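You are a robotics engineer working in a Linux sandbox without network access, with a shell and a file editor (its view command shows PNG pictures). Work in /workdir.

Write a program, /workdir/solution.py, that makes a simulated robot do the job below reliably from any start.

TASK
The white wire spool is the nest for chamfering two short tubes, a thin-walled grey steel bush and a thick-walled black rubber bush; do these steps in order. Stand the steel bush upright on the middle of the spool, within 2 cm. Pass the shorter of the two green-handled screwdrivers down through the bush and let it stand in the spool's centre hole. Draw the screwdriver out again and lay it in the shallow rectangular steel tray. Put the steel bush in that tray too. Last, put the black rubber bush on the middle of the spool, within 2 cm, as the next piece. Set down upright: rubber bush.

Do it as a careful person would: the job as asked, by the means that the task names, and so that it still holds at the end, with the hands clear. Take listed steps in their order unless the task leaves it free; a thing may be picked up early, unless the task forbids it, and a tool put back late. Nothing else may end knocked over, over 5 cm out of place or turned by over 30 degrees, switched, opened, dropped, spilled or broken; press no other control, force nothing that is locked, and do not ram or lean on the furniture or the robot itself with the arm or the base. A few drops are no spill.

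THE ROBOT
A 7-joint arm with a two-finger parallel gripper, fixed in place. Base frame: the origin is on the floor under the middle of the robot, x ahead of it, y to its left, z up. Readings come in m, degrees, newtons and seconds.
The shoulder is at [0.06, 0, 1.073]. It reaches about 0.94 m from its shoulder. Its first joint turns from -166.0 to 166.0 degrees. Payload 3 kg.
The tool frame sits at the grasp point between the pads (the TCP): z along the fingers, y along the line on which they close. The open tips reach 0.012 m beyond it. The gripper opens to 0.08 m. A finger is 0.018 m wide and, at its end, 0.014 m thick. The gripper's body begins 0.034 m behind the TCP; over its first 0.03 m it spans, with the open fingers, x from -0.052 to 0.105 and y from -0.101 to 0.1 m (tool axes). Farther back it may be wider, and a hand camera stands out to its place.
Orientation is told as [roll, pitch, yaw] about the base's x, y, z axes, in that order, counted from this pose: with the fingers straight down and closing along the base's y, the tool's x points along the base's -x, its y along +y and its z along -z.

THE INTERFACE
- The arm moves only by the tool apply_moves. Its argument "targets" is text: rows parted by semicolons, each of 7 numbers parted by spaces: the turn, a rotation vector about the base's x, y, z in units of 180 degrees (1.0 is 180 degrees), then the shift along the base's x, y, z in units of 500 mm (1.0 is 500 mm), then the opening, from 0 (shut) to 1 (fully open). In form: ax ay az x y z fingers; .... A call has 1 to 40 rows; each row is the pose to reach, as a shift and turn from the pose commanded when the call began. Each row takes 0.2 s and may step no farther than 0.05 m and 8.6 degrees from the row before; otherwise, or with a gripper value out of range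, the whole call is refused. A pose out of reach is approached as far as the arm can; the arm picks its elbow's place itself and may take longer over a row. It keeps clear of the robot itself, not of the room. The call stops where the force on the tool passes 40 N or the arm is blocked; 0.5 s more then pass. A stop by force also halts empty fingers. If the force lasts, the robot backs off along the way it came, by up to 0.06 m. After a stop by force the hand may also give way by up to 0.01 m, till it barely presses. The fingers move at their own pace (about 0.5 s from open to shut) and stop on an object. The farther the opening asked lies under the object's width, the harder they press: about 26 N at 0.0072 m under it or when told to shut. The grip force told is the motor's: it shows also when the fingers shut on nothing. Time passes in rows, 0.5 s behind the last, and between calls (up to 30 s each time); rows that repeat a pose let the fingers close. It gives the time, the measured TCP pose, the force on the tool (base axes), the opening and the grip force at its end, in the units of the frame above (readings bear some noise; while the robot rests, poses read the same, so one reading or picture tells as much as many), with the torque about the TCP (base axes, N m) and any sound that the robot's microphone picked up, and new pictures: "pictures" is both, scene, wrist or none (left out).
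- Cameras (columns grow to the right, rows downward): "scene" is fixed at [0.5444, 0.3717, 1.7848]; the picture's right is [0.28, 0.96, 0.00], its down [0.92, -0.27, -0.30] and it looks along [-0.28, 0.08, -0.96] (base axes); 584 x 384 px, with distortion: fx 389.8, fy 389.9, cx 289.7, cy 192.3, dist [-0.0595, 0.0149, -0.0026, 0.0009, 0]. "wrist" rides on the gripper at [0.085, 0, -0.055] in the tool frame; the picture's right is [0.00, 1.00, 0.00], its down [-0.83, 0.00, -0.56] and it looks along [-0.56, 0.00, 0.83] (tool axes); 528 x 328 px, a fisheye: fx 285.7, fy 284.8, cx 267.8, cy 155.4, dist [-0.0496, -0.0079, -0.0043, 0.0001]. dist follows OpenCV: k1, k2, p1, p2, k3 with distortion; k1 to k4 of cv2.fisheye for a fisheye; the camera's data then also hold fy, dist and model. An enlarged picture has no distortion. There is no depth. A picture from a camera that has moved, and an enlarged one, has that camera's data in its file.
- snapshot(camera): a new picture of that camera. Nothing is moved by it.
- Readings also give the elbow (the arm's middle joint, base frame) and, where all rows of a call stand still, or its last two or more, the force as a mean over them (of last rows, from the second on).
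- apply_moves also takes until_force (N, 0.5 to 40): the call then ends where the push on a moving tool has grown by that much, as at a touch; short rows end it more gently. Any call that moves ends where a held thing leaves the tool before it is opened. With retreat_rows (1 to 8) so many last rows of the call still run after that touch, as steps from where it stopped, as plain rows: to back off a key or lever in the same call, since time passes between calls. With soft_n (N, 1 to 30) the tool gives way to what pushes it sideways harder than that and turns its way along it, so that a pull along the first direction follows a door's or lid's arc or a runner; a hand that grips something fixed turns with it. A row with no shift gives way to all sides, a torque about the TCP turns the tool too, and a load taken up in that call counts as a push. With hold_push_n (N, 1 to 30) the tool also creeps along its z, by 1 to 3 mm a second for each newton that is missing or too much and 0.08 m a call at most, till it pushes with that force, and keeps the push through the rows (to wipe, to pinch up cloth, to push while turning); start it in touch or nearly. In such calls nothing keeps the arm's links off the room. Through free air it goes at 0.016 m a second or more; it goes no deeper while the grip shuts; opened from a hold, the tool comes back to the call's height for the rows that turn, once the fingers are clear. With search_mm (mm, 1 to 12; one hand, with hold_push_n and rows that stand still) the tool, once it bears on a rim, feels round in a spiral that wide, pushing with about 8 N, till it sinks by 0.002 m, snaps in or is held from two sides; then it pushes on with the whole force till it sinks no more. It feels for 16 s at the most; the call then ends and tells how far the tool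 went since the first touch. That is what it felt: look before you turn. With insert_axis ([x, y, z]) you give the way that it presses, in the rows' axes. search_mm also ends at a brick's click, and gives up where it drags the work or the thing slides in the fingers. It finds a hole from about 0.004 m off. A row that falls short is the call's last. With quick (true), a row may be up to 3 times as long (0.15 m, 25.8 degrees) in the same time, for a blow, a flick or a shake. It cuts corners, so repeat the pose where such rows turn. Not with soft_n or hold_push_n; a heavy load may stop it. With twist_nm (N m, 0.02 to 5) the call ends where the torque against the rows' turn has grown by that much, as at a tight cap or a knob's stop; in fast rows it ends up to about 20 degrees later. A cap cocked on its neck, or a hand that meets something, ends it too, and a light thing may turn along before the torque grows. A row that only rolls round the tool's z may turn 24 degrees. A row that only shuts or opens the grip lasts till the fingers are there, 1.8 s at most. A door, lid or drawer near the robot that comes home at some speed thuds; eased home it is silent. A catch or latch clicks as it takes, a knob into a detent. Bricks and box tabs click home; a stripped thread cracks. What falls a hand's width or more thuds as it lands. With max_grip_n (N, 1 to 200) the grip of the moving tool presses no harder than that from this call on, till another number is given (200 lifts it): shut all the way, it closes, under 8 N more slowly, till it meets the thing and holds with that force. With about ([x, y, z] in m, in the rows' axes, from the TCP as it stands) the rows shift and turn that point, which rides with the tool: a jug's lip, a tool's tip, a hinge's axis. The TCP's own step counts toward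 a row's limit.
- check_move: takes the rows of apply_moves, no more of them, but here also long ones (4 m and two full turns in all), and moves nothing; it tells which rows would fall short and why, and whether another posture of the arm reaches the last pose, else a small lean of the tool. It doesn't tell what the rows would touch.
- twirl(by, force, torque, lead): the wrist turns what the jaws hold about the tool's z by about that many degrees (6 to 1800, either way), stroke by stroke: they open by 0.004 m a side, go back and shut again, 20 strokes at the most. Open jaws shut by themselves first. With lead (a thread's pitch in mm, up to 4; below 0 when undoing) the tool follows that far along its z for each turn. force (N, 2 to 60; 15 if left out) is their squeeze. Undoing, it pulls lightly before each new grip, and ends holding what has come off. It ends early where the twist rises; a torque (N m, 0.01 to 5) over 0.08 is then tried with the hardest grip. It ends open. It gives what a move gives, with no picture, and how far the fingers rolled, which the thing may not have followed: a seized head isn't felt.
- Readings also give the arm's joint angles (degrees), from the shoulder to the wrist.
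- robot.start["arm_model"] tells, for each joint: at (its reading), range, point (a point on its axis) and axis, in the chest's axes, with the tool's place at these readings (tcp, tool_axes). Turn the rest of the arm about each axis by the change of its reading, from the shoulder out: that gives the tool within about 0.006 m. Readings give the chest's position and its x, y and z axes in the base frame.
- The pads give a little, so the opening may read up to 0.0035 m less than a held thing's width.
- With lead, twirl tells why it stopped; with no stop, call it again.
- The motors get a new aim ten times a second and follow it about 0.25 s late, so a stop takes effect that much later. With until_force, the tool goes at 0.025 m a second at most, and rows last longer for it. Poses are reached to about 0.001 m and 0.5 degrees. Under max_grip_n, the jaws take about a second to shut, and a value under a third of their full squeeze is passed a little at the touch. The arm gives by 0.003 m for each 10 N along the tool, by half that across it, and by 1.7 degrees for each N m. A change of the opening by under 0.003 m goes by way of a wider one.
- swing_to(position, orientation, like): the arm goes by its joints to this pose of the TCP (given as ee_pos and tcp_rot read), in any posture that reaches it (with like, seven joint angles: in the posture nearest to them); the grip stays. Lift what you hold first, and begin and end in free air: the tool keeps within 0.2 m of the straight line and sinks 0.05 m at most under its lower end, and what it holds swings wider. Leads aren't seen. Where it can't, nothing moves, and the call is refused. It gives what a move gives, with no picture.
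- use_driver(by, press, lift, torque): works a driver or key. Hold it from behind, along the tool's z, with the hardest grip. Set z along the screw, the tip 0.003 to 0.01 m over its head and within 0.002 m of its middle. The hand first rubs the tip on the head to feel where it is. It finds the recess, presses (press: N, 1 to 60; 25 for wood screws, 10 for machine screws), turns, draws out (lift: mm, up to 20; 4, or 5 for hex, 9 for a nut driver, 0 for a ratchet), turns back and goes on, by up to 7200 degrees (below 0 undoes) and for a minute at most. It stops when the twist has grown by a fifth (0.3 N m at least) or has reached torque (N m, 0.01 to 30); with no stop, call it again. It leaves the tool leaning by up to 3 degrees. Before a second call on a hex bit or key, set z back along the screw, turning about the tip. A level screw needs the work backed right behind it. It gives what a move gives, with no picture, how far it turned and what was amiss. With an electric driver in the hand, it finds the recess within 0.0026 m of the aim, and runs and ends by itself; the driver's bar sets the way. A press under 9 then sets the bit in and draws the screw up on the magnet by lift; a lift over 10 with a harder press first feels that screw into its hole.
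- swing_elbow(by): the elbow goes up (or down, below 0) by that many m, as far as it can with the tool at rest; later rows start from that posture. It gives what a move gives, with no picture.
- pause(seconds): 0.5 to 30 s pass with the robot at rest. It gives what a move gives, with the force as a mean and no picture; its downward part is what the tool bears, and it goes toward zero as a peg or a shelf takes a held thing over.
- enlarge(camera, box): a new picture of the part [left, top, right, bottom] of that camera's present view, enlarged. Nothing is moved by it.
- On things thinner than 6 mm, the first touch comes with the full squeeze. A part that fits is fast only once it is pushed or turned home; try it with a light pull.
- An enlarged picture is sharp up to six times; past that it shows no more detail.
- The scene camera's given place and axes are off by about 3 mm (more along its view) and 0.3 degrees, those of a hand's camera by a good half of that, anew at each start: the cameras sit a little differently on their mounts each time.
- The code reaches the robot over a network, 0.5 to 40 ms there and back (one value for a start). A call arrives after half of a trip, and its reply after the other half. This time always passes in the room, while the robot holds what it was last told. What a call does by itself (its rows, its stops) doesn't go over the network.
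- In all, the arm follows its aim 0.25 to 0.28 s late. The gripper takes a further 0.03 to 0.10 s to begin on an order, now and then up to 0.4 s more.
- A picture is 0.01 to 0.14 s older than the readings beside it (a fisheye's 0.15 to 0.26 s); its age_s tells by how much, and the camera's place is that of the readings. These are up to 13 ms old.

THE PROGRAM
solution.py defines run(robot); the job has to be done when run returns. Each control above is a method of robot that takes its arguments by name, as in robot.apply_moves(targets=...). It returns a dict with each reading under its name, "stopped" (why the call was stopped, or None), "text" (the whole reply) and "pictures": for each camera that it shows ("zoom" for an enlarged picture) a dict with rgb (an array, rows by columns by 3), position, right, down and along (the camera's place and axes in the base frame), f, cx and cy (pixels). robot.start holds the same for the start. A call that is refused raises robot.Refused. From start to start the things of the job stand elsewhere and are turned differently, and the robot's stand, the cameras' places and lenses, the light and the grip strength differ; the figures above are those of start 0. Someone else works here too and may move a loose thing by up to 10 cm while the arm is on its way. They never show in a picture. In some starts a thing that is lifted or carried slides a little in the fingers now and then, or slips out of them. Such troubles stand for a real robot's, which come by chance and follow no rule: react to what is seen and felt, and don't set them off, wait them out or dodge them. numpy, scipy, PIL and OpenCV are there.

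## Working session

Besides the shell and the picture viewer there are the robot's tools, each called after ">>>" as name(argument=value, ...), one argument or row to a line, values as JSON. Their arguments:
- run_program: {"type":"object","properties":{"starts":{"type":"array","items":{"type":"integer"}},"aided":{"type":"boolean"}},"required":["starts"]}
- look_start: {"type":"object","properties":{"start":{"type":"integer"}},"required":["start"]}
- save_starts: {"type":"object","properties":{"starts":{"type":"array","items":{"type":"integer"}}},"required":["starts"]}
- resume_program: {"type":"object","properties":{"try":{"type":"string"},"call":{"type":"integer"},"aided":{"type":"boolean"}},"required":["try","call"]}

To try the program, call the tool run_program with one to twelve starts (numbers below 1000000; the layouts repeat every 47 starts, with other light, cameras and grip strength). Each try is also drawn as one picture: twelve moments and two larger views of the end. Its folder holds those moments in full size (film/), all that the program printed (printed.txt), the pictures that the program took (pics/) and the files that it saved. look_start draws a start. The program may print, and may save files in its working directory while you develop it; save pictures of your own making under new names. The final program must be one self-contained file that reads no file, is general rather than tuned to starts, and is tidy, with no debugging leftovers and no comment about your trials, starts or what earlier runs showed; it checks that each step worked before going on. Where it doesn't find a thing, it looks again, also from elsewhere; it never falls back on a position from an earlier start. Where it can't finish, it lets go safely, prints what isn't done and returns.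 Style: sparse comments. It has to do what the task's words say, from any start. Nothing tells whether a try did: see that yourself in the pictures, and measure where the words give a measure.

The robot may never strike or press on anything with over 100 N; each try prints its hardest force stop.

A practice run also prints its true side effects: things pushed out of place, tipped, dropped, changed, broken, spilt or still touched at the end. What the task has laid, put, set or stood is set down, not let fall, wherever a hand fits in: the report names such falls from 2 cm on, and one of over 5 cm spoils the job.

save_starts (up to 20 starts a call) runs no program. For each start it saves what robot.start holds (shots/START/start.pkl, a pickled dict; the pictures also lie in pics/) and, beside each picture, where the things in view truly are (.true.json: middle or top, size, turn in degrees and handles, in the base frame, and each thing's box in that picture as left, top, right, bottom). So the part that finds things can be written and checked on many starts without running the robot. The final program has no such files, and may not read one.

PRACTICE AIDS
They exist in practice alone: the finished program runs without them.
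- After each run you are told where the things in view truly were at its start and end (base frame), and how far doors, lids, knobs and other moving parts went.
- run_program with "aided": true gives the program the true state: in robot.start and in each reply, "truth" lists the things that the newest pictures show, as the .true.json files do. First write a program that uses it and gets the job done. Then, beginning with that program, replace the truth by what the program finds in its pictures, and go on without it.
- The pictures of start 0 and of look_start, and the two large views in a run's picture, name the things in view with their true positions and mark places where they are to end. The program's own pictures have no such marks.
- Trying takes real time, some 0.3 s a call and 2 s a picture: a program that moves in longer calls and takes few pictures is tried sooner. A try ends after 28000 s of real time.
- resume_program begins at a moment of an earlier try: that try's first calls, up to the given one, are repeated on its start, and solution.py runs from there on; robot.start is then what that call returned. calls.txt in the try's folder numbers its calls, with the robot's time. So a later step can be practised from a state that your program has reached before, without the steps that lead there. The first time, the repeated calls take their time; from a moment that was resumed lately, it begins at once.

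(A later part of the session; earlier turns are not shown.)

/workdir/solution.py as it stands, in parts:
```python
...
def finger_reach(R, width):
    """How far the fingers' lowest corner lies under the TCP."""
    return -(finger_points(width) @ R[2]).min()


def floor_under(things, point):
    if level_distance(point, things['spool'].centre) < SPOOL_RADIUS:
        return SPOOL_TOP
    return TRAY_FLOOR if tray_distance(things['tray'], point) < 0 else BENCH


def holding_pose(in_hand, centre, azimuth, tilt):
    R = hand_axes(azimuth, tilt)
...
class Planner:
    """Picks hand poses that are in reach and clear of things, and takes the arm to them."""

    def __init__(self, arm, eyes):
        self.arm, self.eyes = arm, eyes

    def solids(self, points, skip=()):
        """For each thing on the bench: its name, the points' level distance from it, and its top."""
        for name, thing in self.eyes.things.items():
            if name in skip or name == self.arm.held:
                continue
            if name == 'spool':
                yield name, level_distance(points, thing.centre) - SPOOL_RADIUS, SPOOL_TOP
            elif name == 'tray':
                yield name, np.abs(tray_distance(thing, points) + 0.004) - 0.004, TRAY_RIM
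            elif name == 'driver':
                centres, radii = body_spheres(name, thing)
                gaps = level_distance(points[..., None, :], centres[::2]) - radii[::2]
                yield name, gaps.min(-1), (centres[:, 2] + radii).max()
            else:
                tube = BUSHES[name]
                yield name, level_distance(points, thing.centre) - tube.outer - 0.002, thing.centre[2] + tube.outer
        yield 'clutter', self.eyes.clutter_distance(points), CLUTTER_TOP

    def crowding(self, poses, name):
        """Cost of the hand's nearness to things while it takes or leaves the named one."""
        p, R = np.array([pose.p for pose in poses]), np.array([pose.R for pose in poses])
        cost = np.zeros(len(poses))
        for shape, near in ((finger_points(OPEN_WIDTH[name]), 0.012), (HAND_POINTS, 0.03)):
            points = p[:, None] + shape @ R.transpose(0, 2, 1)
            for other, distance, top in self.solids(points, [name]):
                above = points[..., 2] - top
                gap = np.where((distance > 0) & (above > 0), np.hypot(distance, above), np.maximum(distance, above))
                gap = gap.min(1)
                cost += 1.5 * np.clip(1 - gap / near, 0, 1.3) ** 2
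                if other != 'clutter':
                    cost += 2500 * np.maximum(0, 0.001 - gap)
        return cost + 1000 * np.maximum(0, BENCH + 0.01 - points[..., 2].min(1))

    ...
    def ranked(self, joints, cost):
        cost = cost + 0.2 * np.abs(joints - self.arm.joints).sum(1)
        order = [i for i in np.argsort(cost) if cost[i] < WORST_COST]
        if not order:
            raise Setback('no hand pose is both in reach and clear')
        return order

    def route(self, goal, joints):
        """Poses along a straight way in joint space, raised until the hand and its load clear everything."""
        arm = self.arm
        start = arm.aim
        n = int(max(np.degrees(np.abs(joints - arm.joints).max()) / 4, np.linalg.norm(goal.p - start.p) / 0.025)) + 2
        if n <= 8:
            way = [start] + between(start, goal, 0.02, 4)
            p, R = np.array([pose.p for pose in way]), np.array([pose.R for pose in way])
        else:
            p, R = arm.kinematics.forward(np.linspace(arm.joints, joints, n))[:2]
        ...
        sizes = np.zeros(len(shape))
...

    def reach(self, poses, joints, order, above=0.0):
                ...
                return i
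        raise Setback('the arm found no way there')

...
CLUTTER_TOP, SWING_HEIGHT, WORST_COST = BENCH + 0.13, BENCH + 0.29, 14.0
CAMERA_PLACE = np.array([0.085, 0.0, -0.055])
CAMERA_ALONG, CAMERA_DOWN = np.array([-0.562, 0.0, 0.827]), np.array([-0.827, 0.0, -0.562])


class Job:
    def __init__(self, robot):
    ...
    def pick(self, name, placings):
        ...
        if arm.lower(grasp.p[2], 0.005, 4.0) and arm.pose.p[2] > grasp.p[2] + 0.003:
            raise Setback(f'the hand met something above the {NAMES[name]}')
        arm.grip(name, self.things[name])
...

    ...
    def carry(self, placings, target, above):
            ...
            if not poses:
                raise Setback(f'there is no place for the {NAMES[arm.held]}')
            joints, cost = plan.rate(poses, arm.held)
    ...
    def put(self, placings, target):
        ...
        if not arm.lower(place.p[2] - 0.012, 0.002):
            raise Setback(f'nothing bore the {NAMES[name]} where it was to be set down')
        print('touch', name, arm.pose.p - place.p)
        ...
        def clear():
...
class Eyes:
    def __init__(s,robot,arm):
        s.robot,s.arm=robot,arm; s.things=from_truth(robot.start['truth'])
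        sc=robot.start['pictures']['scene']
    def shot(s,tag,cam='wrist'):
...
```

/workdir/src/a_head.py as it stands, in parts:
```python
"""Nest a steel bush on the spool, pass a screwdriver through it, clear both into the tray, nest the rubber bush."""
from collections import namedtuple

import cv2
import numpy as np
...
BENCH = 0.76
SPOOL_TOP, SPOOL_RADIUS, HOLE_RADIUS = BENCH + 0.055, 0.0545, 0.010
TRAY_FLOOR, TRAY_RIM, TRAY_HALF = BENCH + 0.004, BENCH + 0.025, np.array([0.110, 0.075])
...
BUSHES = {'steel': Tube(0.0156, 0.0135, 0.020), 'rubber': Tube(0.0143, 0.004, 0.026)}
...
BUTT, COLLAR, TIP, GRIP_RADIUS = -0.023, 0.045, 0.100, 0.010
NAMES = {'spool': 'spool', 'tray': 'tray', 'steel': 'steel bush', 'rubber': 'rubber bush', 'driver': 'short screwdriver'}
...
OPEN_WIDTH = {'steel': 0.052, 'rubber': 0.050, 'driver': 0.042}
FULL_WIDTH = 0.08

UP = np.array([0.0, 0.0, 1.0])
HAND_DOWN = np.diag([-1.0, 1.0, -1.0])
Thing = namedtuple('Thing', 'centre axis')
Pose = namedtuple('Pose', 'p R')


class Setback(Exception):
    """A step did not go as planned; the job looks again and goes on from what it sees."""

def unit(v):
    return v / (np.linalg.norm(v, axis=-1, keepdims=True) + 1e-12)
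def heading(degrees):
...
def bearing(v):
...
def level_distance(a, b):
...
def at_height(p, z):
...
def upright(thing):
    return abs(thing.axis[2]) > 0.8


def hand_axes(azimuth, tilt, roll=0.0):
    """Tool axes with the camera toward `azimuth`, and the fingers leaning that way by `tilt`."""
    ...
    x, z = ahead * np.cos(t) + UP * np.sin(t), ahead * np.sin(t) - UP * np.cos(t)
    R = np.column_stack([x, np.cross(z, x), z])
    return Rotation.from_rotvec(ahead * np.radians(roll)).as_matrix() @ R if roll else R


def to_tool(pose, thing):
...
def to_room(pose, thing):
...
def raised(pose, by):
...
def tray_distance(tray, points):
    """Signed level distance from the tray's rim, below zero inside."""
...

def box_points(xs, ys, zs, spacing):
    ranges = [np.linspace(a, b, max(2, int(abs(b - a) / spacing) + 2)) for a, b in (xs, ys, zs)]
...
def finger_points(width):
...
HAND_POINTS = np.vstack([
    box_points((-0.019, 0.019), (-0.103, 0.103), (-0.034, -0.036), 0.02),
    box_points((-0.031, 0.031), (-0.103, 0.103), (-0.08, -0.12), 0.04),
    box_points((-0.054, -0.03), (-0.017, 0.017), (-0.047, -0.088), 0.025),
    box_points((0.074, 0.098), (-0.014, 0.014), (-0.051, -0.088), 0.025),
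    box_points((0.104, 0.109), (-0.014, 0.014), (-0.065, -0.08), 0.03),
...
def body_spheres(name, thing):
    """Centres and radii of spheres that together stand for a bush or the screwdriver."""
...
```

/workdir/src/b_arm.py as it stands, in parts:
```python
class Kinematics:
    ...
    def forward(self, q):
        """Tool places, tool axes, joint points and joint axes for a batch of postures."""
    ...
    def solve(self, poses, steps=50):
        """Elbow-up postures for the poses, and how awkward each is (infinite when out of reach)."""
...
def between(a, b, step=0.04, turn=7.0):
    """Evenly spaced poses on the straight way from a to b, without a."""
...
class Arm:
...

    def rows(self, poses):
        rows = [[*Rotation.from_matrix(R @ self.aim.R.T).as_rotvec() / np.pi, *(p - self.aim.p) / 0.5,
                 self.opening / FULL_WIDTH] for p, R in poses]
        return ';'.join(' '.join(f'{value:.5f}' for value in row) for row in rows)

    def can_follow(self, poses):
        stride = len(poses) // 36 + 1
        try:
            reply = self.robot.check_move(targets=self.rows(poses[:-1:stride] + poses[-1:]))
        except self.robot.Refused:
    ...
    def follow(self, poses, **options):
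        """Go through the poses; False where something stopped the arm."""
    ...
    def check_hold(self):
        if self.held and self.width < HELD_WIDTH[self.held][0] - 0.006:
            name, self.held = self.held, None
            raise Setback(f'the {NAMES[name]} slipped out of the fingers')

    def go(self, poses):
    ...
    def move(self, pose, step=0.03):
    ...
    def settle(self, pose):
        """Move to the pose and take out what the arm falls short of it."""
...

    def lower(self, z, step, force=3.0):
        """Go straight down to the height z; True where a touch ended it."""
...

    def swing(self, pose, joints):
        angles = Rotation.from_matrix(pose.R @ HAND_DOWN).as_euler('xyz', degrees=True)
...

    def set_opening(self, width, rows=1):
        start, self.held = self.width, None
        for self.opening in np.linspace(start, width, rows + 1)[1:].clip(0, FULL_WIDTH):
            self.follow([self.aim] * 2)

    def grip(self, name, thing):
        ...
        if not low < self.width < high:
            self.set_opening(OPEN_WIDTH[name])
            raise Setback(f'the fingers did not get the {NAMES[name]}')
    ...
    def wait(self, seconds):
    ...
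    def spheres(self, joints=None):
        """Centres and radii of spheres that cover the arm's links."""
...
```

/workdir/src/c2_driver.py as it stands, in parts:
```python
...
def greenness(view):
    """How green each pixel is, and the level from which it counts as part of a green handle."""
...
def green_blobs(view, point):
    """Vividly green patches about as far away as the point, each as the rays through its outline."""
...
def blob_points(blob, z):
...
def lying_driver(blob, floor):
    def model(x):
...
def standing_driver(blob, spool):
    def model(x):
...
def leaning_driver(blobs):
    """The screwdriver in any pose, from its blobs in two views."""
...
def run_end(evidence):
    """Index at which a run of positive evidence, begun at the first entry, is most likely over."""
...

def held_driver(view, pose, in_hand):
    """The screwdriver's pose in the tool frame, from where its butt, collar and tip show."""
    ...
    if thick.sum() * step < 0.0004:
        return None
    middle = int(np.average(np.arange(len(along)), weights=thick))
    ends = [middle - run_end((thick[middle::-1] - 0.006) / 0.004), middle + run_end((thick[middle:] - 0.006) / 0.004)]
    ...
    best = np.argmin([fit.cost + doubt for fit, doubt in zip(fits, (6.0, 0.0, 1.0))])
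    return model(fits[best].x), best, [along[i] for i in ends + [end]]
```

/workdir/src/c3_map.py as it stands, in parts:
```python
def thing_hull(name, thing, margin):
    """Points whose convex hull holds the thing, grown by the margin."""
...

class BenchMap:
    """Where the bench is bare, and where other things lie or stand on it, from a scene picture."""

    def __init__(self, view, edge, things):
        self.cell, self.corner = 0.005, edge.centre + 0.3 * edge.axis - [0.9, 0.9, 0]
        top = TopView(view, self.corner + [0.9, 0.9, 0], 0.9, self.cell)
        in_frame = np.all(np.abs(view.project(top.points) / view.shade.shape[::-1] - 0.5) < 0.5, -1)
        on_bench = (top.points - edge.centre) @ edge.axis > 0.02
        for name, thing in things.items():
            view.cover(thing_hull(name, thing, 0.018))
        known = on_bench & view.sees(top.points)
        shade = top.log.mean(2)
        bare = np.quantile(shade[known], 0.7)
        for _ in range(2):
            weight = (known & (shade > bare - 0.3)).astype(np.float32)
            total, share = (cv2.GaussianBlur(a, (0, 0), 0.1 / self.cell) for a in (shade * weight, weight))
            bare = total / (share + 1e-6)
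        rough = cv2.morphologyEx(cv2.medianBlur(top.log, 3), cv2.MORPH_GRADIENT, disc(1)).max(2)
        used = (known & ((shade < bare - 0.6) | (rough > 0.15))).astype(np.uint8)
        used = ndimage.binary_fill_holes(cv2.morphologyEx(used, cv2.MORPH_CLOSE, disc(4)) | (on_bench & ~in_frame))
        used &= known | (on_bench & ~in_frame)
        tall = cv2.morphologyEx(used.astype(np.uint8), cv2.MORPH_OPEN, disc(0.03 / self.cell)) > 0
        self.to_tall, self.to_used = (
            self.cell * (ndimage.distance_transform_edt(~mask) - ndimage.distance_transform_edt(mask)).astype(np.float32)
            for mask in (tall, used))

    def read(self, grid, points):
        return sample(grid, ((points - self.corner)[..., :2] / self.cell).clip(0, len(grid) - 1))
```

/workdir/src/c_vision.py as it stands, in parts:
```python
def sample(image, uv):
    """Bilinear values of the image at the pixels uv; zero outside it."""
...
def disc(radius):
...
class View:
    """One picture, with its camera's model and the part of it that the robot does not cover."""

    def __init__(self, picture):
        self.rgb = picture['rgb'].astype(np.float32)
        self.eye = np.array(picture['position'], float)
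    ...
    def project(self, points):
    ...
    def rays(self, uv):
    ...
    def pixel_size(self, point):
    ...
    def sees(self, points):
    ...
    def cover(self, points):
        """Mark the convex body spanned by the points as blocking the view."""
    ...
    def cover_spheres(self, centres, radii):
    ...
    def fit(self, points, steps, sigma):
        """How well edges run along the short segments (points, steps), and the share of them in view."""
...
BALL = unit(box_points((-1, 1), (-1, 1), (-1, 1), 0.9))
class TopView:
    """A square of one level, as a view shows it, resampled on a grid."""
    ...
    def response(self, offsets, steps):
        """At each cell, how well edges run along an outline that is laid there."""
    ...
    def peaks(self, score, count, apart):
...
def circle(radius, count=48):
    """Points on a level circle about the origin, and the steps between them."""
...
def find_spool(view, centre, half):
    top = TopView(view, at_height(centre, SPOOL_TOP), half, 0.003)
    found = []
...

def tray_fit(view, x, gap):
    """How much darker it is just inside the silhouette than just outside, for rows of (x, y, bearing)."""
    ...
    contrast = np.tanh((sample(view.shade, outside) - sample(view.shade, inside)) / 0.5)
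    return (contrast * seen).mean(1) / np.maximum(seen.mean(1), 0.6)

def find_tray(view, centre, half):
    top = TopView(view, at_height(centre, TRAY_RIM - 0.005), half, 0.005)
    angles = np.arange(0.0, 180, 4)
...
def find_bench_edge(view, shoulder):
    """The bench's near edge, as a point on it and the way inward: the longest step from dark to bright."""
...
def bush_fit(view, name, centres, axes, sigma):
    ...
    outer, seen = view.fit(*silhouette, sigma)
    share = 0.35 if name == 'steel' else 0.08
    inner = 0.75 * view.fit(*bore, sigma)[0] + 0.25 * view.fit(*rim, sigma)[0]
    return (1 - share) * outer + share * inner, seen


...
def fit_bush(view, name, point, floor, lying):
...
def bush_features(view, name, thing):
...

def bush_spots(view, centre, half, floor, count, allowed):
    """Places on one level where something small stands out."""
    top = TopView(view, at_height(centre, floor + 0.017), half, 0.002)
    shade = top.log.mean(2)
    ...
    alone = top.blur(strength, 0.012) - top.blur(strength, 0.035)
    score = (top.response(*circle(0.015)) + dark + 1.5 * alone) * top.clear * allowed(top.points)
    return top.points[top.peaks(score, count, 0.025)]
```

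View /workdir/pics/a.png

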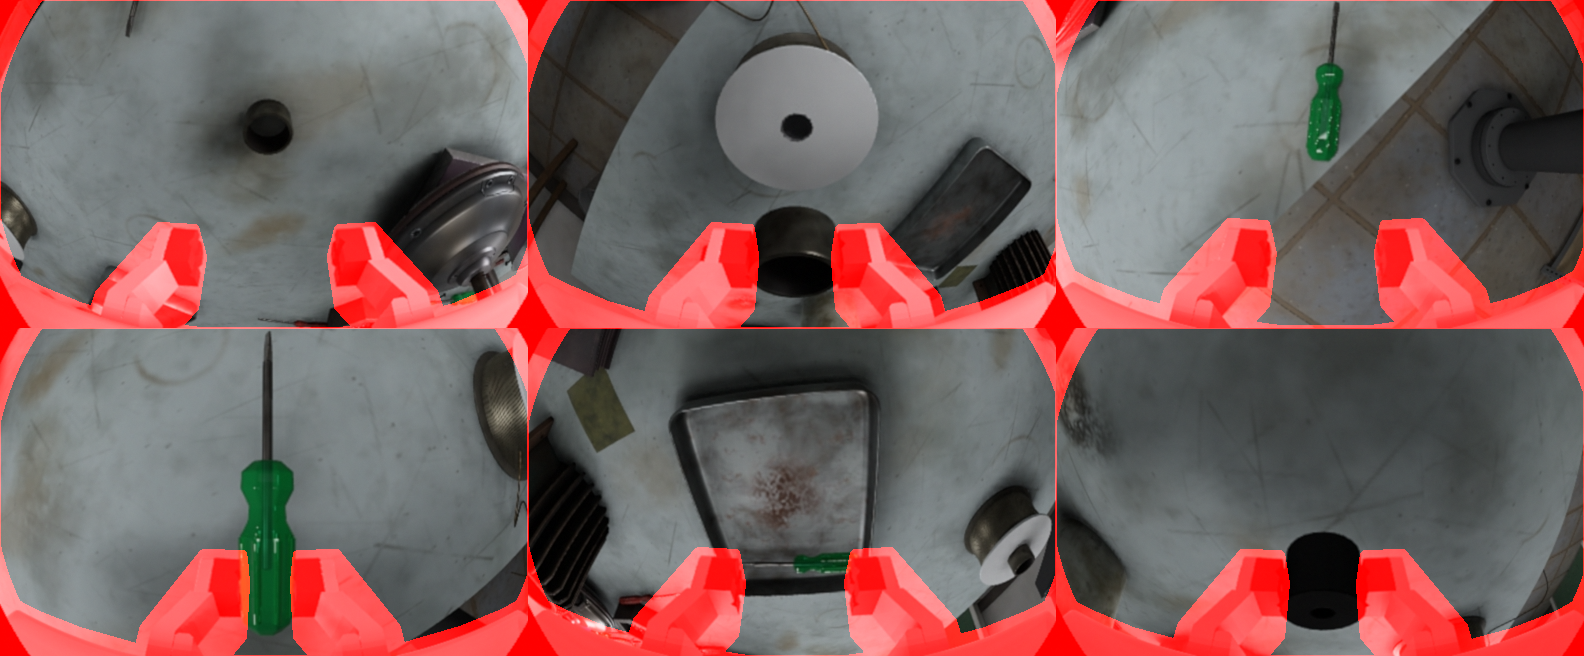

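```bash
cd /workdir && python - <<'E'
s=open('src/b_arm.py').read()
a=s.index('    def rows(self, poses):'); b=s.index('    def can_follow')
s=s[:a]+'''    def rows(self, poses):
        rows, last = [], np.zeros(3)
        for p, R in poses:
            turn = Rotation.from_matrix(R @ self.aim.R.T).as_rotvec()
            last = min(turn, turn - 2 * np.pi * unit(turn), key=lambda option: np.linalg.norm(option - last))
            rows.append([*last / np.pi, *(p - self.aim.p) / 0.5, self.opening / FULL_WIDTH])
        return ';'.join(' '.join(f'{value:.5f}' for value in row) for row in rows)

'''+s[b:]
s=s.replace('''            name, self.held = self.held, None
            raise Setback(f'the {NAMES[name]} slipped out of the fingers')
''','''            name, self.held = self.held, None
            raise Slip(name)
''')
a=s.index('    def lower(self'); b=s.index('    def swing')
s=s[:a]+'''    def lower(self, z, slow_from, force=3.0):
        """Go straight down to the height z, more slowly near the end; True where a touch ended it."""
        near, end = (Pose(at_height(self.aim.p, min(height, self.aim.p[2])), self.aim.R) for height in (slow_from, z))
        return not (self.follow(between(self.aim, near, 0.005), until_force=force)
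                    and self.follow(between(near, end, 0.002), until_force=force))

    def rise(self, by, step=0.012):
        self.move(raised(self.aim, by), step)

'''+s[b:]
s=s.replace('''    def set_opening(self, width, rows=1):
        start, self.held = self.width, None
        for self.opening in np.linspace(start, width, rows + 1)[1:].clip(0, FULL_WIDTH):
            self.follow([self.aim] * 2)
''','''    def open(self, width):
        self.held = None
        for self.opening in np.linspace(self.width, width, 3)[1:].clip(0, FULL_WIDTH):
            self.follow([self.aim] * 2)
''').replace("self.set_opening(OPEN_WIDTH[name])","self.open(OPEN_WIDTH[name])")
open('src/b_arm.py','w').write(s)

s=open('src/a_head.py').read()
s=s.replace('''def unit(v):''','''class Slip(Setback):
    def __init__(self, name):
        super().__init__(f'the {NAMES[name]} slipped out of the fingers')
        self.name = name


class Lost(Exception):
    """A thing of the job is nowhere to be seen."""


def unit(v):''',1)
s=s.replace("abs(thing.axis[2]) > 0.8","abs(thing.axis[2]) > 0.9")
s=s.replace('''def hand_axes(azimuth, tilt, roll=0.0):''','''def hand_axes(azimuth, tilt):''').replace('''    R = np.column_stack([x, np.cross(z, x), z])
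    return Rotation.from_rotvec(ahead * np.radians(roll)).as_matrix() @ R if roll else R
''','''    return np.column_stack([x, np.cross(z, x), z])
''')
s=s.replace('''def box_points(''','''def floor_under(things, point):
    if 'spool' in things and level_distance(point, things['spool'].centre) < SPOOL_RADIUS:
        return SPOOL_TOP
    return TRAY_FLOOR if 'tray' in things and tray_distance(things['tray'], point) < 0 else BENCH


def box_points(''',1)
s=s.replace("UP = np.array(","""CAMERA_PLACE = np.array([0.085, 0.0, -0.055])
CAMERA_ALONG, CAMERA_DOWN = np.array([-0.562, 0.0, 0.827]), np.array([-0.827, 0.0, -0.562])
REACH = 0.98

UP = np.array(""",1)
open('src/a_head.py','w').write(s)

s=open('src/c2_driver.py').read()
s=s.replace("    return model(fits[best].x), best, [along[i] for i in ends + [end]]\n","    return model(fits[best].x)\n")
s=s.replace("def held_driver(view, pose, in_hand):",'''def handle_end(view, thing):
    """How far toward the tip the green handle shows."""
    along = np.arange(0, 0.07, 0.0005)
    side = unit(np.cross(thing.axis, thing.centre - view.eye))
    strip = thing.centre + along[:, None, None] * thing.axis + np.arange(-0.014, 0.014, 0.0005)[:, None] * side
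    thick = (sample(np.subtract(*greenness(view)), view.project(strip)) > 0).sum(1) * 0.0005
    return along[run_end((thick - 0.006) / 0.004)]


def held_driver(view, pose, in_hand):''')
s=s.replace("        return None\n","        return in_hand\n")
open('src/c2_driver.py','w').write(s)

s=open('src/c_vision.py').read()
s=s.replace("    def __init__(self, picture):\n","    def __init__(self, camera, picture):\n        self.camera = camera\n")
s=s.replace("top = TopView(view, at_height(centre, SPOOL_TOP), half, 0.003)","top = TopView(view, at_height(centre, SPOOL_TOP), half + SPOOL_RADIUS + 0.02, 0.003)")
s=s.replace("top = TopView(view, at_height(centre, TRAY_RIM - 0.005), half, 0.005)","top = TopView(view, at_height(centre, TRAY_RIM - 0.005), half + 0.15, 0.005)")
s=s.replace("def tray_fit(view, x, gap):","def tray_fit(view, x, gap, least_seen=0.6):").replace("np.maximum(seen.mean(1), 0.6)","np.maximum(seen.mean(1), least_seen)")
s=s.replace('''    share = 0.35 if name == 'steel' else 0.08
    inner = 0.75 * view.fit(*bore, sigma)[0] + 0.25 * view.fit(*rim, sigma)[0]
    return (1 - share) * outer + share * inner, seen
''','''    share = 0.4 if name == 'steel' else 0.2
    inner = 0.75 * view.fit(*bore, sigma)[0] + 0.25 * view.fit(*rim, sigma)[0]
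    return (1 - share) * outer + share * inner, seen
''')
s=s.replace("def bush_spots(",'''def bush_score(view, name, thing):
    f = bush_features(view, name, thing)
    return np.nan_to_num(0.6 * f[0] + 0.3 * f[1] + 0.1 * f[2] - 0.3 * max(0, f[3] + 0.8)) - 0.04 * (not upright(thing))


def best_bush(view, point, floor):
    """The bush, standing or lying, that best explains what shows at the point: score, name and pose."""
    fits = [(name, fit_bush(view, name, point, floor, lying)) for name in BUSHES for lying in (False, True)]
    return max(((bush_score(view, name, thing), name, thing) for name, thing in fits), key=lambda fit: fit[0])


def bush_spots(''')
s=s.replace("top = TopView(view, at_height(centre, floor + 0.017), half, 0.002)","top = TopView(view, at_height(centre, floor + 0.015), half + 0.04, 0.002)")
s=s.replace("""    score = (top.response(*circle(0.015)) + dark + 1.5 * alone) * top.clear * allowed(top.points)
    return top.points[top.peaks(score, count, 0.025)]
""","""    score = (top.response(*circle(0.015)) + dark + 1.5 * alone) * top.clear * allowed(top.points)
    cells = top.peaks(score * (level_distance(top.points, centre) < half), count, 0.025)
    return [(value, point, floor) for value, point in zip(score[cells], top.points[cells])]
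""")
open('src/c_vision.py','w').write(s)

s=open('src/c3_map.py').read()
a=s.index('class BenchMap')
s=s[:a]+'''class BenchMap:
    """Where the bench is bare, and where other things lie or stand on it, from scene pictures."""

    def __init__(self, edge):
        self.edge, self.middle, self.half, self.cell = edge, edge.centre + 0.3 * edge.axis, 0.9, 0.005
        self.known = self.used = False

    def add(self, view, things):
        """Fill in what was hidden so far; tell how much of the bench the robot still hides."""
        top = TopView(view, self.middle, self.half, self.cell)
        in_frame = np.all(np.abs(view.project(top.points) / view.shade.shape[::-1] - 0.5) < 0.49, -1)
        on_bench = self.inward(top.points) > 0.02
        shown = on_bench & view.sees(top.points)
        for name, thing in things.items():
            view.cover(thing_hull(name, thing, 0.018))
        free = on_bench & view.sees(top.points)
        shade = top.log.mean(2)
        bare = np.quantile(shade[free], 0.7)
        for _ in range(2):
            weight = (free & (shade > bare - 0.3)).astype(np.float32)
            total, share = (cv2.GaussianBlur(a, (0, 0), 0.1 / self.cell) for a in (shade * weight, weight))
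            bare = total / (share + 1e-6)
        rough = cv2.morphologyEx(cv2.medianBlur(top.log, 3), cv2.MORPH_GRADIENT, disc(1)).max(2)
        used = cv2.morphologyEx((free & ((shade < bare - 0.6) | (rough > 0.15))).astype(np.uint8), cv2.MORPH_CLOSE, disc(4))
        beyond = on_bench & ~in_frame
        self.used = np.where(self.known, self.used, ndimage.binary_fill_holes(used | beyond) & (free | beyond))
        self.known = self.known | shown
        tall = cv2.morphologyEx(self.used.astype(np.uint8), cv2.MORPH_OPEN, disc(0.03 / self.cell)) > 0
        self.to_tall, self.to_used = (
            self.cell * (ndimage.distance_transform_edt(~mask) - ndimage.distance_transform_edt(mask)).astype(np.float32)
            for mask in (tall, self.used))
        return np.sum(on_bench & in_frame & ~self.known) * self.cell ** 2

    def inward(self, points):
        return (points - self.edge.centre) @ self.edge.axis

    def read(self, grid, points):
        return sample(grid, ((points - self.middle + self.half)[..., :2] / self.cell).clip(0, len(grid) - 1))


class Eyes:
    """Keeps track of where the things are, with the scene camera and the hand camera."""

    def __init__(self, robot, arm):
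        self.robot, self.arm = robot, arm
        self.things, self.glimpse = {}, None
        self.map = BenchMap(find_bench_edge(self.masked('scene', robot.start['pictures']['scene']), arm.kinematics.shoulder))

    def masked(self, camera, picture):
        arm, view = self.arm, View(camera, picture)
        fingers = finger_points(arm.width)
        if camera == 'scene':
            view.cover_spheres(*arm.spheres())
            parts = [1.1 * np.vstack([HAND_POINTS, fingers])]
        else:
            parts = [(fingers[fingers[:, 1] * side > 0, None] + 0.0015 * BALL).reshape(-1, 3) for side in (1, -1)]
            parts += [box_points((-0.02, 0.023), (y, y + 0.02), (-0.032, -0.05), 0.05) for y in np.arange(-0.11, 0.11, 0.02)]
        for part in parts:
            view.cover(arm.pose.p + part @ arm.pose.R.T)
        if arm.held:
            centres, radii = body_spheres(arm.held, to_room(arm.pose, arm.in_hand))
            view.cover_spheres(centres, radii + 0.003)
        return view

    def shoot(self, camera='wrist'):
        return self.masked(camera, self.robot.snapshot(camera=camera)['pictures'][camera])

    def closer(self, view, point):
        """An enlarged picture of the point's surroundings, where the view is too coarse for a bush."""
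        if view.pixel_size(point) < 0.0005:
            return view
        size = np.array(view.shade.shape[::-1])
        half = max(0.055 / view.pixel_size(point), size[0] / 12)
        corner = np.clip(view.project(point) - half, 0, size - 2 * half - 1)
        box = [int(value) for value in (*corner, *corner + 2 * half)]
        return self.masked(view.camera, self.robot.enlarge(camera=view.camera, box=box)['pictures']['zoom'])

    def in_range(self, points):
        return (self.map.inward(points) > -0.02) & (level_distance(points, self.arm.kinematics.shoulder) < REACH)

    def bushes(self, view, centre, half):
        """The bushes that show near the centre, likeliest first: name and pose."""
        spool = self.things.get('spool')

        def on_bench(points):
            allowed = self.in_range(points)
            if np.any(self.map.known):
                allowed &= self.map.read(self.map.to_tall, points) > -0.01
            if spool:
                sights = (view.eye - points) / (view.eye[2] - points[..., 2:])
                allowed &= level_distance(points + sights * (SPOOL_TOP - points[..., 2:]), spool.centre) > SPOOL_RADIUS - 0.005
                allowed &= level_distance(points, spool.centre) > SPOOL_RADIUS - 0.01
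            return allowed

        spots = bush_spots(view, centre, half, BENCH, 4 + int(10 * half), on_bench)
        if spool and level_distance(centre, spool.centre) < half + SPOOL_RADIUS:
            spots += bush_spots(view, spool.centre, SPOOL_RADIUS, SPOOL_TOP, 1, lambda points: True)
        for value, point, floor in sorted(spots, key=lambda spot: -spot[0]):
            if value > 0.3:
                floor = floor if floor == SPOOL_TOP else min(floor_under(self.things, point), TRAY_FLOOR)
                score, name, thing = best_bush(self.closer(view, point), point, floor)
                if score > BUSH_SCORE:
                    yield name, thing

    def propped(self, driver):
        """Whether the screwdriver, lying flat like this, would run into another thing."""
        centres, radii = body_spheres('driver', driver)
        on_spool = level_distance(centres, self.things['spool'].centre) < SPOOL_RADIUS + radii - 0.003
        on_rim = np.abs(tray_distance(self.things['tray'], centres) + 0.002) < radii
        on_bush = [level_distance(centres, self.things[name].centre) < 0.01 + radii for name in BUSHES if name in self.things]
        return np.any([on_spool, on_rim, *on_bush]) or self.map.read(self.map.to_tall, centres).min() < 0

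    def driver(self, view, centre, half):
        fits = []
        for blob in green_blobs(view, centre):
            point = blob_points(blob, BENCH + GRIP_RADIUS).mean(0)
            flat = lying_driver(blob, min(floor_under(self.things, point), TRAY_FLOOR))
            fits.append((*flat, blob, view.camera == 'scene' or not self.propped(flat[1])))
            if 'spool' in self.things:
                fits.append((*standing_driver(blob, self.things['spool']), blob, True))
        fits = [fit for fit in fits if fit[0] > 0.15 and self.in_range(fit[1].centre) and level_distance(fit[1].centre, centre) < half]
        if not fits:
            return None
        score, thing, blob, settled = max(fits, key=lambda fit: fit[0])
        if view.camera == 'scene':
            return thing
        if settled and score > (0.65 if upright(thing) else 0.78):
            self.glimpse = None
            return thing
        if self.glimpse and unit(self.glimpse.rays.mean(0)) @ unit(blob.rays.mean(0)) < 0.94:
            score, leaning = leaning_driver([blob, self.glimpse])
            if score > 0.68:
                return leaning
        self.glimpse = blob
        self.things['driver'] = thing
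        return None

    def find(self, name, view, centre, half):
        """Look for the thing within `half` of the centre, and note where it is."""
        if name in BUSHES:
            thing = next((bush for kind, bush in self.bushes(view, centre, half) if kind == name), None)
        elif name == 'driver':
            thing = self.driver(view, centre, half)
        else:
            fits = (find_spool if name == 'spool' else find_tray)(view, centre, half)
            thing = next((fit for score, fit in fits if score > 0.52 and self.map.inward(fit.centre) > 0
                          and level_distance(fit.centre, centre) < half), None)
        if thing is None:
            return False
        if name in ('spool', 'tray') and name in self.things:
            for other in ('steel', 'rubber', 'driver'):
                if other in self.things and floor_under({name: self.things[name]}, self.things[other].centre) > BENCH:
                    centre, axis = self.things[other]
                    self.things[other] = Thing(centre + thing.centre - self.things[name].centre, axis)
        self.things[name] = thing
        return True

    def survey(self, view, names):
        """Look for the things all over the bench; tell which were not found."""
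        missing = [name for name in names if name not in BUSHES and not self.find(name, view, self.map.middle, 0.7)]
        bushes = [name for name in names if name in BUSHES]
        for name, thing in self.bushes(view, self.map.middle, 0.7) if bushes else ():
            if name in bushes:
                bushes.remove(name)
                self.things[name] = thing
            if not bushes:
                break
        return missing + bushes

    def still_there(self, name, view):
        centre, axis = self.things[name]
        if name == 'spool':
            return self.find(name, view, centre, 0.015)
        x = np.array([*centre[:2], bearing(axis)]) + box_points((-0.004, 0.004), (-0.004, 0.004), (-1, 1), 0.006)
        return tray_fit(view, x, 0.005, 0.2).max() > 0.35

    def check_grip(self, view):
        if self.arm.held == 'driver':
            self.arm.in_hand = held_driver(view, self.arm.pose, self.arm.in_hand)


BUSH_SCORE = 0.42
'''
open('src/c3_map.py','w').write(s)
E
cat > src/d_job.py <<'E'


CLUTTER_TOP, TRAVEL_HEIGHT, SWING_HEIGHT = BENCH + 0.16, SPOOL_TOP + 0.015, BENCH + 0.30
WORST_COST = 14.0


def stacked(poses):
    return np.array([pose.p for pose in poses]), np.array([pose.R for pose in poses])


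def nearest(poses, pose):
    return min(poses, key=lambda other: np.linalg.norm(other.p - pose.p) + 0.1 * np.linalg.norm(other.R - pose.R))


class Planner:
    """Picks hand poses that are in reach and clear of things, and takes the arm to them."""

    def __init__(self, arm, eyes):
        self.arm, self.things, self.map = arm, eyes.things, eyes.map

    def solids(self, points, skip=None):
        """For each thing on the bench: its name, the points' level distance from it, and its top."""
        for name, thing in self.things.items():
            if name in (skip, self.arm.held):
                continue
            if name == 'spool':
                yield name, level_distance(points, thing.centre) - SPOOL_RADIUS, SPOOL_TOP
            elif name == 'tray':
                yield name, np.abs(tray_distance(thing, points) + 0.004) - 0.004, TRAY_RIM
            elif name == 'driver':
                centres, radii = body_spheres(name, thing)
                gaps = level_distance(points[..., None, :], centres[::2]) - radii[::2]
                yield name, gaps.min(-1), (centres[:, 2] + radii).max()
            else:
                tube = BUSHES[name]
                yield name, level_distance(points, thing.centre) - tube.outer - 0.002, thing.centre[2] + tube.outer
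        yield 'clutter', self.map.read(self.map.to_tall, points), CLUTTER_TOP

    def gaps(self, poses, shape, skip=None):
        """For each thing, how near the shape comes to it at each pose of the hand."""
        p, R = stacked(poses)
        points = p[:, None] + shape @ R.transpose(0, 2, 1)
        for name, distance, top in self.solids(points, skip):
            above = points[..., 2] - top
            yield name, np.where((distance > 0) & (above > 0), np.hypot(distance, above), np.maximum(distance, above)).min(1)

    def crowding(self, poses, name):
        """Cost of the hand's nearness to things while it takes or leaves the named one."""
        p, R = stacked(poses)
        cost = 1000 * np.maximum(0, BENCH + 0.008 - p[:, 2] - (R[:, 2] @ HAND_POINTS.T).min(1))
        for shape, near in ((finger_points(OPEN_WIDTH[name]), 0.012), (HAND_POINTS, 0.03)):
            for other, gap in self.gaps(poses, shape, name):
                cost += 1.5 * np.clip(1 - gap / near, 0, 1.3) ** 2
                cost += np.minimum(4, 100 * np.maximum(0, -gap)) if other == 'clutter' else 2500 * np.maximum(0, 0.001 - gap)
        return cost

    def rate(self, poses, name):
        joints, cost = self.arm.kinematics.solve(poses + [raised(pose, 0.09) for pose in poses])
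        n = len(poses)
        return joints[:n], np.maximum(cost[:n], cost[n:]) + self.crowding(poses, name)

    def ranked(self, joints, cost):
        order = np.argsort(cost + 0.25 * np.abs(joints - self.arm.joints).sum(1))
        order = [i for i in order if cost[i] < WORST_COST]
        if not order:
            raise Setback('no hand pose is both in reach and clear')
        return order

    def hand_shape(self):
        arm = self.arm
        load = [thing_hull(arm.held, arm.in_hand, 0.0)[::3]] if arm.held else []
        return np.vstack([HAND_POINTS, finger_points(max(arm.width, arm.opening)), *load])

    def route(self, goal, joints):
        """Poses along a straight way in joint space, raised until the hand and its load clear everything."""
        arm = self.arm
        start = arm.aim
        n = int(max(np.degrees(np.abs(joints - arm.joints).max()) / 4, np.linalg.norm(goal.p - start.p) / 0.022)) + 2
        if n <= 8:
            p, R = stacked([start] + between(start, goal, 0.02, 4))
        else:
            p, R = arm.kinematics.forward(np.linspace(arm.joints, joints, n))[:2]
            p += np.linspace(start.p - p[0], goal.p - p[-1], n)
            R[0], R[-1] = start.R, goal.R
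        steps = np.arange(len(p))
        if arm.held:
            inward = np.clip(0.09 - self.map.inward(p), 0, 0.02 * np.minimum(steps, steps[::-1]))
            p += inward[:, None] * self.map.edge.axis
        offsets = self.hand_shape() @ R.transpose(0, 2, 1)
        tops = np.full(offsets.shape[:2], TRAVEL_HEIGHT if level_distance(p, start.p).max() > 0.03 else BENCH + 0.015)
        for _, distance, top in self.solids(p[:, None] + offsets):
            tops = np.where(distance < 0.025, np.maximum(tops, top + 0.018), tops)
        needed = (tops - offsets[..., 2]).max(1)
        heights = (needed - 0.012 * np.maximum(0, np.abs(steps - steps[:, None]) - 1)).max(1)
        p[:, 2] = np.maximum(heights, np.linspace(start.p[2], goal.p[2], len(p)))
        corners = [start, *map(Pose, p, R), goal]
        return [pose for a, b in zip(corners, corners[1:]) if not (np.allclose(a.p, b.p) and np.allclose(a.R, b.R))
                for pose in between(a, b, 0.035)] or [goal]

    def reach(self, poses, joints, order, above=0.0):
        """Bring the hand `above` the first pose that the arm can get to, and return that pose."""
        arm = self.arm
        for i in order[:10]:
            goal = raised(poses[i], above)
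            way = self.route(goal, joints[i])
            if arm.can_follow(way + between(goal, poses[i])):
                arm.go(way)
                return poses[i]
        arm.follow(between(arm.aim, Pose(at_height(arm.aim.p, max(arm.aim.p[2], SWING_HEIGHT)), arm.aim.R)))
        for i in order[:10]:
            goal = raised(poses[i], above)
            high = Pose(at_height(goal.p, max(goal.p[2], SWING_HEIGHT)), goal.R)
            if arm.swing(high, joints[i]) and arm.can_follow(between(high, poses[i])):
                arm.move(goal)
                return poses[i]
        raise Setback('the arm found no way there')

    def face(self, name, target, distance, near=None, unlike=None):
        """Point the hand camera at the target, in a posture close to `near`, along a sight other than `unlike`."""
        arm, poses, sights = self.arm, [], []
        for side in (-0.45, 0.45) if arm.held == 'driver' and name != 'tray' else (0,):
            ray = unit(CAMERA_ALONG + [0, side, 0] - 0.1 * CAMERA_DOWN)
            for R in (hand_axes(azimuth, tilt) for tilt in (0, 12, 24, 35, 45) for azimuth in range(0, 360, 15)):
                poses.append(Pose(target - R @ (CAMERA_PLACE + distance * ray), R))
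                sights.append(R @ ray)
        sights = np.array(sights)
        joints, cost = arm.kinematics.solve(poses)
        cost = 0.5 * cost + np.abs(joints - (arm.joints if near is None else near)).sum(1)
        for other, gap in self.gaps(poses, self.hand_shape()):
            cost += np.maximum(0, 0.025 - gap) * (150 if other == 'clutter' else 1500)
        if target[2] < SPOOL_TOP and 'spool' in self.things:
            passing = target + sights * (SPOOL_TOP - target[2]) / sights[:, 2:]
            cost += 150 * np.maximum(0, SPOOL_RADIUS + 0.025 - level_distance(passing, self.things['spool'].centre))
        if arm.held:
            cost += 40 * np.maximum(0, 0.06 - self.map.inward(stacked(poses)[0]))
        if unlike is not None:
            cost += 60 * np.maximum(0, sights @ unlike - 0.86)
        self.reach(poses, joints, [i for i in np.argsort(cost) if np.isfinite(cost[i])])

    def park(self, side):
        """Draw the hand back from over the bench, to one side."""
        arm = self.arm
        azimuth = bearing(self.map.edge.axis) + side * 55
        poses = [Pose(arm.kinematics.shoulder + 0.34 * heading(azimuth) + 0.03 * UP, hand_axes(azimuth + turn, 0))
                 for turn in range(0, 360, 45)]
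        joints, cost = arm.kinematics.solve(poses)
        self.reach(poses, joints, self.ranked(joints, cost))


def finger_reach(R, width):
    """How far the fingers' lowest corner lies under the TCP."""
    return -(finger_points(width) @ R[2]).min()


def standing_tilt(in_hand):
    return (np.degrees(np.arctan2(in_hand.axis[0], -in_hand.axis[2])) + 90) % 180 - 90


def lying_tilt(in_hand):
    return (np.degrees(np.arctan2(in_hand.axis[2], in_hand.axis[0])) + 90) % 180 - 90


def resting_pose(name, in_hand, spot, floor, azimuth):
    """The hand's pose as the held thing, standing or lying as the grip allows, meets the floor with its middle at the spot."""
    stands = name in BUSHES and (floor == SPOOL_TOP or -20 < standing_tilt(in_hand) < 50)
    R = hand_axes(azimuth, standing_tilt(in_hand) if stands else np.clip(lying_tilt(in_hand), -25, 45))
    axis = R @ in_hand.axis
    if name == 'driver':
        centres, radii = body_spheres(name, Thing(np.zeros(3), axis))
        spot, sink = spot - axis * (BUTT + TIP) / 2, (radii - centres[:, 2]).max()
    else:
        sink = abs(axis[2]) * BUSHES[name].height / 2 + np.hypot(*axis[:2]) * BUSHES[name].outer
    return Pose(at_height(spot, floor + sink) - R @ in_hand.centre, R)


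def grasps(name, thing, floor):
    """Ways to take the thing, in groups that leave it sitting alike in the hand, each with its own cost."""
    width = OPEN_WIDTH[name]
    if name in BUSHES and upright(thing):
        for tilt in (0, 12, 24, 35, 45, -15):
            axes = [hand_axes(azimuth, tilt) for azimuth in range(0, 360, 15)]
            z = floor + finger_reach(axes[0], width) + (0.005 if name == 'rubber' else 0.003)
            yield [Pose(at_height(thing.centre, z), R) for R in axes], np.full(len(axes), abs(tilt) / 60)
        return
    radius = GRIP_RADIUS if name == 'driver' else BUSHES[name].outer
    leans = np.array([0, 20, 25, 30, 35, 40, 45, -20, -45] if name == 'driver' else [0, 35, 45, -25])
    level = unit(np.cross(thing.axis, UP + 1e-4))
    sides = [np.cos(turn) * level + np.sin(turn) * np.cross(thing.axis, level) for turn in np.radians(range(0, 360, 10))]
    for lean in np.radians([*leans, *leans + 180]):
        poses, bias = [], []
        for y in sides:
            normal = np.cross(thing.axis, y)
            R = np.column_stack([np.cos(lean) * thing.axis - np.sin(lean) * normal, y,
                                 np.sin(lean) * thing.axis + np.cos(lean) * normal])
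            if abs(y[2]) < 0.2 and R[2, 2] < -0.38:
                ahead = normal * np.sign(np.cos(lean))
                p = thing.centre - ahead * max(0, 0.012 * abs(np.cos(lean)) + 0.009 * abs(np.sin(lean)) + 0.0025 - radius)
                poses.append(Pose(at_height(p, max(p[2], floor + finger_reach(R, width) + 0.002)), R))
                bias.append(max(0, 22 * abs(y[2]) - 0.8) * (0.3 if upright(thing) else 1))
        if poses:
            yield poses, np.array(bias)


class Job:
    """Works out from what it sees which step is due, and does it."""

    def __init__(self, robot):
        self.arm = Arm(robot)
        self.eyes = Eyes(robot, self.arm)
        self.plan = Planner(self.arm, self.eyes)
        self.things = self.eyes.things
        self.set_down, self.fresh = set(), set()
        self.driver_stood = False
        self.failures = self.detours = 0

    # Finding things

    def search(self, names):
        """Look all over the bench: with the scene camera while the arm keeps aside, then with the hand camera."""
        eyes, plan = self.eyes, self.plan
        first = np.sign(np.cross(eyes.map.edge.axis, self.arm.pose.p - self.arm.kinematics.shoulder)[2]) or 1
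        for side in (first, -first):
            plan.park(side)
            view = eyes.shoot('scene')
            names = eyes.survey(view, names)
            eyes.map.add(view, self.things)
            if not names:
                return
        along = np.cross(UP, eyes.map.edge.axis)
        for u, v in ((0.4, 0.1), (0.13, 0.1), (-0.13, 0.1), (-0.4, 0.1), (-0.25, 0.33), (0, 0.35), (0.25, 0.33)):
            target = eyes.map.edge.centre + u * along + v * eyes.map.edge.axis
            plan.face(None, target, 0.32)
            view = eyes.shoot()
            names = [name for name in names if not eyes.find(name, view, target, 0.22)]
            if not names:
                return
        raise Lost(' and '.join(f'the {NAMES[name]}' for name in names) + ' could not be found')

    def survey(self):
        eyes = self.eyes
        view = eyes.masked('scene', eyes.robot.start['pictures']['scene'])
        missing = eyes.survey(view, list(NAMES))
        if eyes.map.add(view, self.things) > 0.004 or missing:
            self.search(missing)

    def look(self, name, near=None):
        """Find the thing afresh with the hand camera, from elsewhere too if need be."""
        eyes, sight, misses = self.eyes, None, 0
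        for _ in range(12):
            target = self.things[name].centre
            self.plan.face(name, target, 0.30 if name == 'tray' or misses % 3 == 2 else 0.19, near, sight)
            view = eyes.shoot()
            if name != 'spool' and level_distance(target, self.things['spool'].centre) < SPOOL_RADIUS:
                eyes.find('spool', view, target, 0.15) and self.fresh.add('spool')
            if eyes.find(name, view, target, 0.3 if misses % 3 == 2 else 0.16):
                if level_distance(self.things[name].centre, target) < 0.035:
                    self.fresh.add(name)
                    return
                sight = None
                continue
            sight, near, misses = unit(target - view.eye), None, misses + 1
            if misses % 3 == 0:
                if self.arm.held:
                    self.put(self.on_bench, None)
                self.search([name])
        raise Lost(f'the {NAMES[name]} could not be made out')

    # Where a held thing may go: hand poses, and a cost for each

    def on_spool(self, name, in_hand):
        if abs(standing_tilt(in_hand)) > 68:
            return [], 0.0
        return [resting_pose(name, in_hand, self.things['spool'].centre, SPOOL_TOP, azimuth) for azimuth in range(0, 360, 15)], 0.0

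    def in_hole(self, name, in_hand):
        if in_hand.axis[0] < 0 or not 15 < lying_tilt(in_hand) < 75:
            return [], 0.0
        tip = at_height((self.things['spool'].centre + self.things['steel'].centre) / 2, BENCH)
        tilt = standing_tilt(in_hand)
        axes = [hand_axes(azimuth, tilt) for azimuth in range(0, 360, 10)]
        return [Pose(tip - R @ (in_hand.centre + TIP * in_hand.axis), R) for R in axes], min(abs(tilt + 51) / 12, 2)

    def in_tray(self, name, in_hand):
        tray, poses, bias = self.things['tray'], [], []
        others = np.vstack([body_spheres(other, self.things[other])[0] for other in ('steel', 'rubber', 'driver') if other != name])
        if name == 'driver':
            turns = np.array([0, 25, 50, 130, 155, 180, 205, 230, 310, 335])
            spots = [(u, v) for u in (-0.025, 0, 0.025) for v in (-0.025, 0, 0.025)]
        else:
            turns = np.arange(0, 360, 45)
            spots = [(u, v) for u in np.linspace(-0.072, 0.072, 5) for v in (-0.037, 0, 0.037)]
        for u, v in spots:
            for azimuth in bearing(tray.axis) + turns:
                pose = resting_pose(name, in_hand, tray.centre + u * tray.axis + v * np.cross(UP, tray.axis), TRAY_FLOOR, azimuth)
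                centres, radii = body_spheres(name, to_room(pose, in_hand))
                rim = -(tray_distance(tray, centres) + radii).max()
                apart = level_distance(centres[:, None], others).min()
                if rim > 0.014 and apart > 0.035:
                    poses.append(pose)
                    bias.append(max(0, 1 - rim / 0.035) + 2 * max(0, 1 - apart / 0.065))
        return poses, np.array(bias)

    def on_bench(self, name, in_hand):
        """Clear places on the bench, from which the thing is easily taken up again."""
        bench, near = self.eyes.map, self.things[name].centre if self.arm.held is None else self.arm.pose.p
        spots = at_height(near, BENCH) + box_points((-0.28, 0.28), (-0.28, 0.28), (0, 0), 0.04)[::2]
        ways = heading(np.arange(0, 360, 30))
        spots, ways = np.repeat(spots, len(ways), 0), np.tile(ways, (len(spots), 1))
        body = spots[:, None] + ways[:, None] * np.linspace(-0.06, 0.06, 5)[:, None] * (name == 'driver')
        room = np.minimum(bench.inward(body) - 0.02, bench.read(bench.to_used, body) + 0.015)
        for other, distance, _ in self.plan.solids(body, name):
            room = np.minimum(room, tray_distance(self.things['tray'], body) if other == 'tray' else distance)
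        outward = unit((spots - self.arm.kinematics.shoulder) * [1, 1, 0])
        bias = 40 * np.maximum(0, 0.07 - room.min(1)) + 3 * level_distance(spots, near) + np.abs(np.sum(ways * outward, 1) - 0.4)
        chosen = [i for i in np.argsort(bias)[:60] if room[i].min() > 0.03]
        if not chosen:
            return [], 0.0
        azimuths = bearing(ways[chosen])
        later = [Pose(spots[i] + 0.018 * UP, hand_axes(azimuth, 40 * (name == 'driver'))) for i, azimuth in zip(chosen, azimuths)]
        poses = [resting_pose(name, in_hand, spots[i], BENCH, azimuth + 180 * (in_hand.axis[0] < 0))
                 for i, azimuth in zip(chosen, azimuths)]
        return poses, bias[chosen] + self.plan.rate(later, name)[1]

    def rate_places(self, name, in_hand, placings):
        poses, bias = placings(name, in_hand)
        if not poses:
            return poses, None, np.array([np.inf])
        joints, cost = self.plan.rate(poses, name)
        return poses, joints, cost + bias

    # Handling

    def rate_grasps(self, name, placings):
        thing, poses, bias = self.things[name], [], []
        floor = floor_under(self.things, thing.centre)
        for group, cost in grasps(name, thing, floor if thing.centre[2] > floor else BENCH):
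            poses += group
            bias += [*cost + self.rate_places(name, to_tool(group[0], thing), placings)[2].min()]
        joints, cost = self.plan.rate(poses, name)
        return poses, joints, cost + bias, min(bias)

    def choose_grasps(self, name, placings):
        """Grasps fit for the place, or, where those are all awkward, for setting the thing on the bench first."""
        poses, joints, cost, best = self.rate_grasps(name, placings)
        if cost.min() < min(best + 4.5 + 2 * self.detours, WORST_COST):
            return poses, joints, cost
        return self.rate_grasps(name, self.on_bench)[:3]

    def pick(self, name, placings):
        arm, plan, eyes = self.arm, self.plan, self.eyes
        arm.opening = OPEN_WIDTH[name]
        self.set_down.discard(name)
        unseen = 0
        for _ in range(6):
            _, joints, cost = self.choose_grasps(name, placings)[:3]
            self.look(name, joints[np.argmin(cost + 0.25 * np.abs(joints - arm.joints).sum(1))])
            poses, joints, cost = self.choose_grasps(name, placings)
            grasp = plan.reach(poses, joints, plan.ranked(joints, cost), 0.05)
            before = self.things[name]
            seen = eyes.find(name, eyes.shoot(), before.centre, 0.02)
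            if seen and abs(self.things[name].axis @ before.axis) > 0.97:
                break
            self.things[name], unseen = before, unseen + 1
            if unseen > 1:
                break
        shift = self.things[name].centre - before.centre
        grasp = Pose(grasp.p + shift * [1, 1, 0], grasp.R)
        arm.settle(raised(grasp, 0.035))
        if arm.lower(grasp.p[2], grasp.p[2] + 0.004, 4.0) and arm.pose.p[2] > grasp.p[2] + 0.003:
            raise Setback(f'the hand met something above the {NAMES[name]}')
        arm.grip(name, self.things[name])
        self.fresh.discard(name)
        in_spool = name == 'driver' and upright(self.things[name])
        arm.rise(0.10 if in_spool else 0.04, 0.006 if in_spool else 0.01)
        if name == 'driver':
            eyes.check_grip(eyes.shoot())

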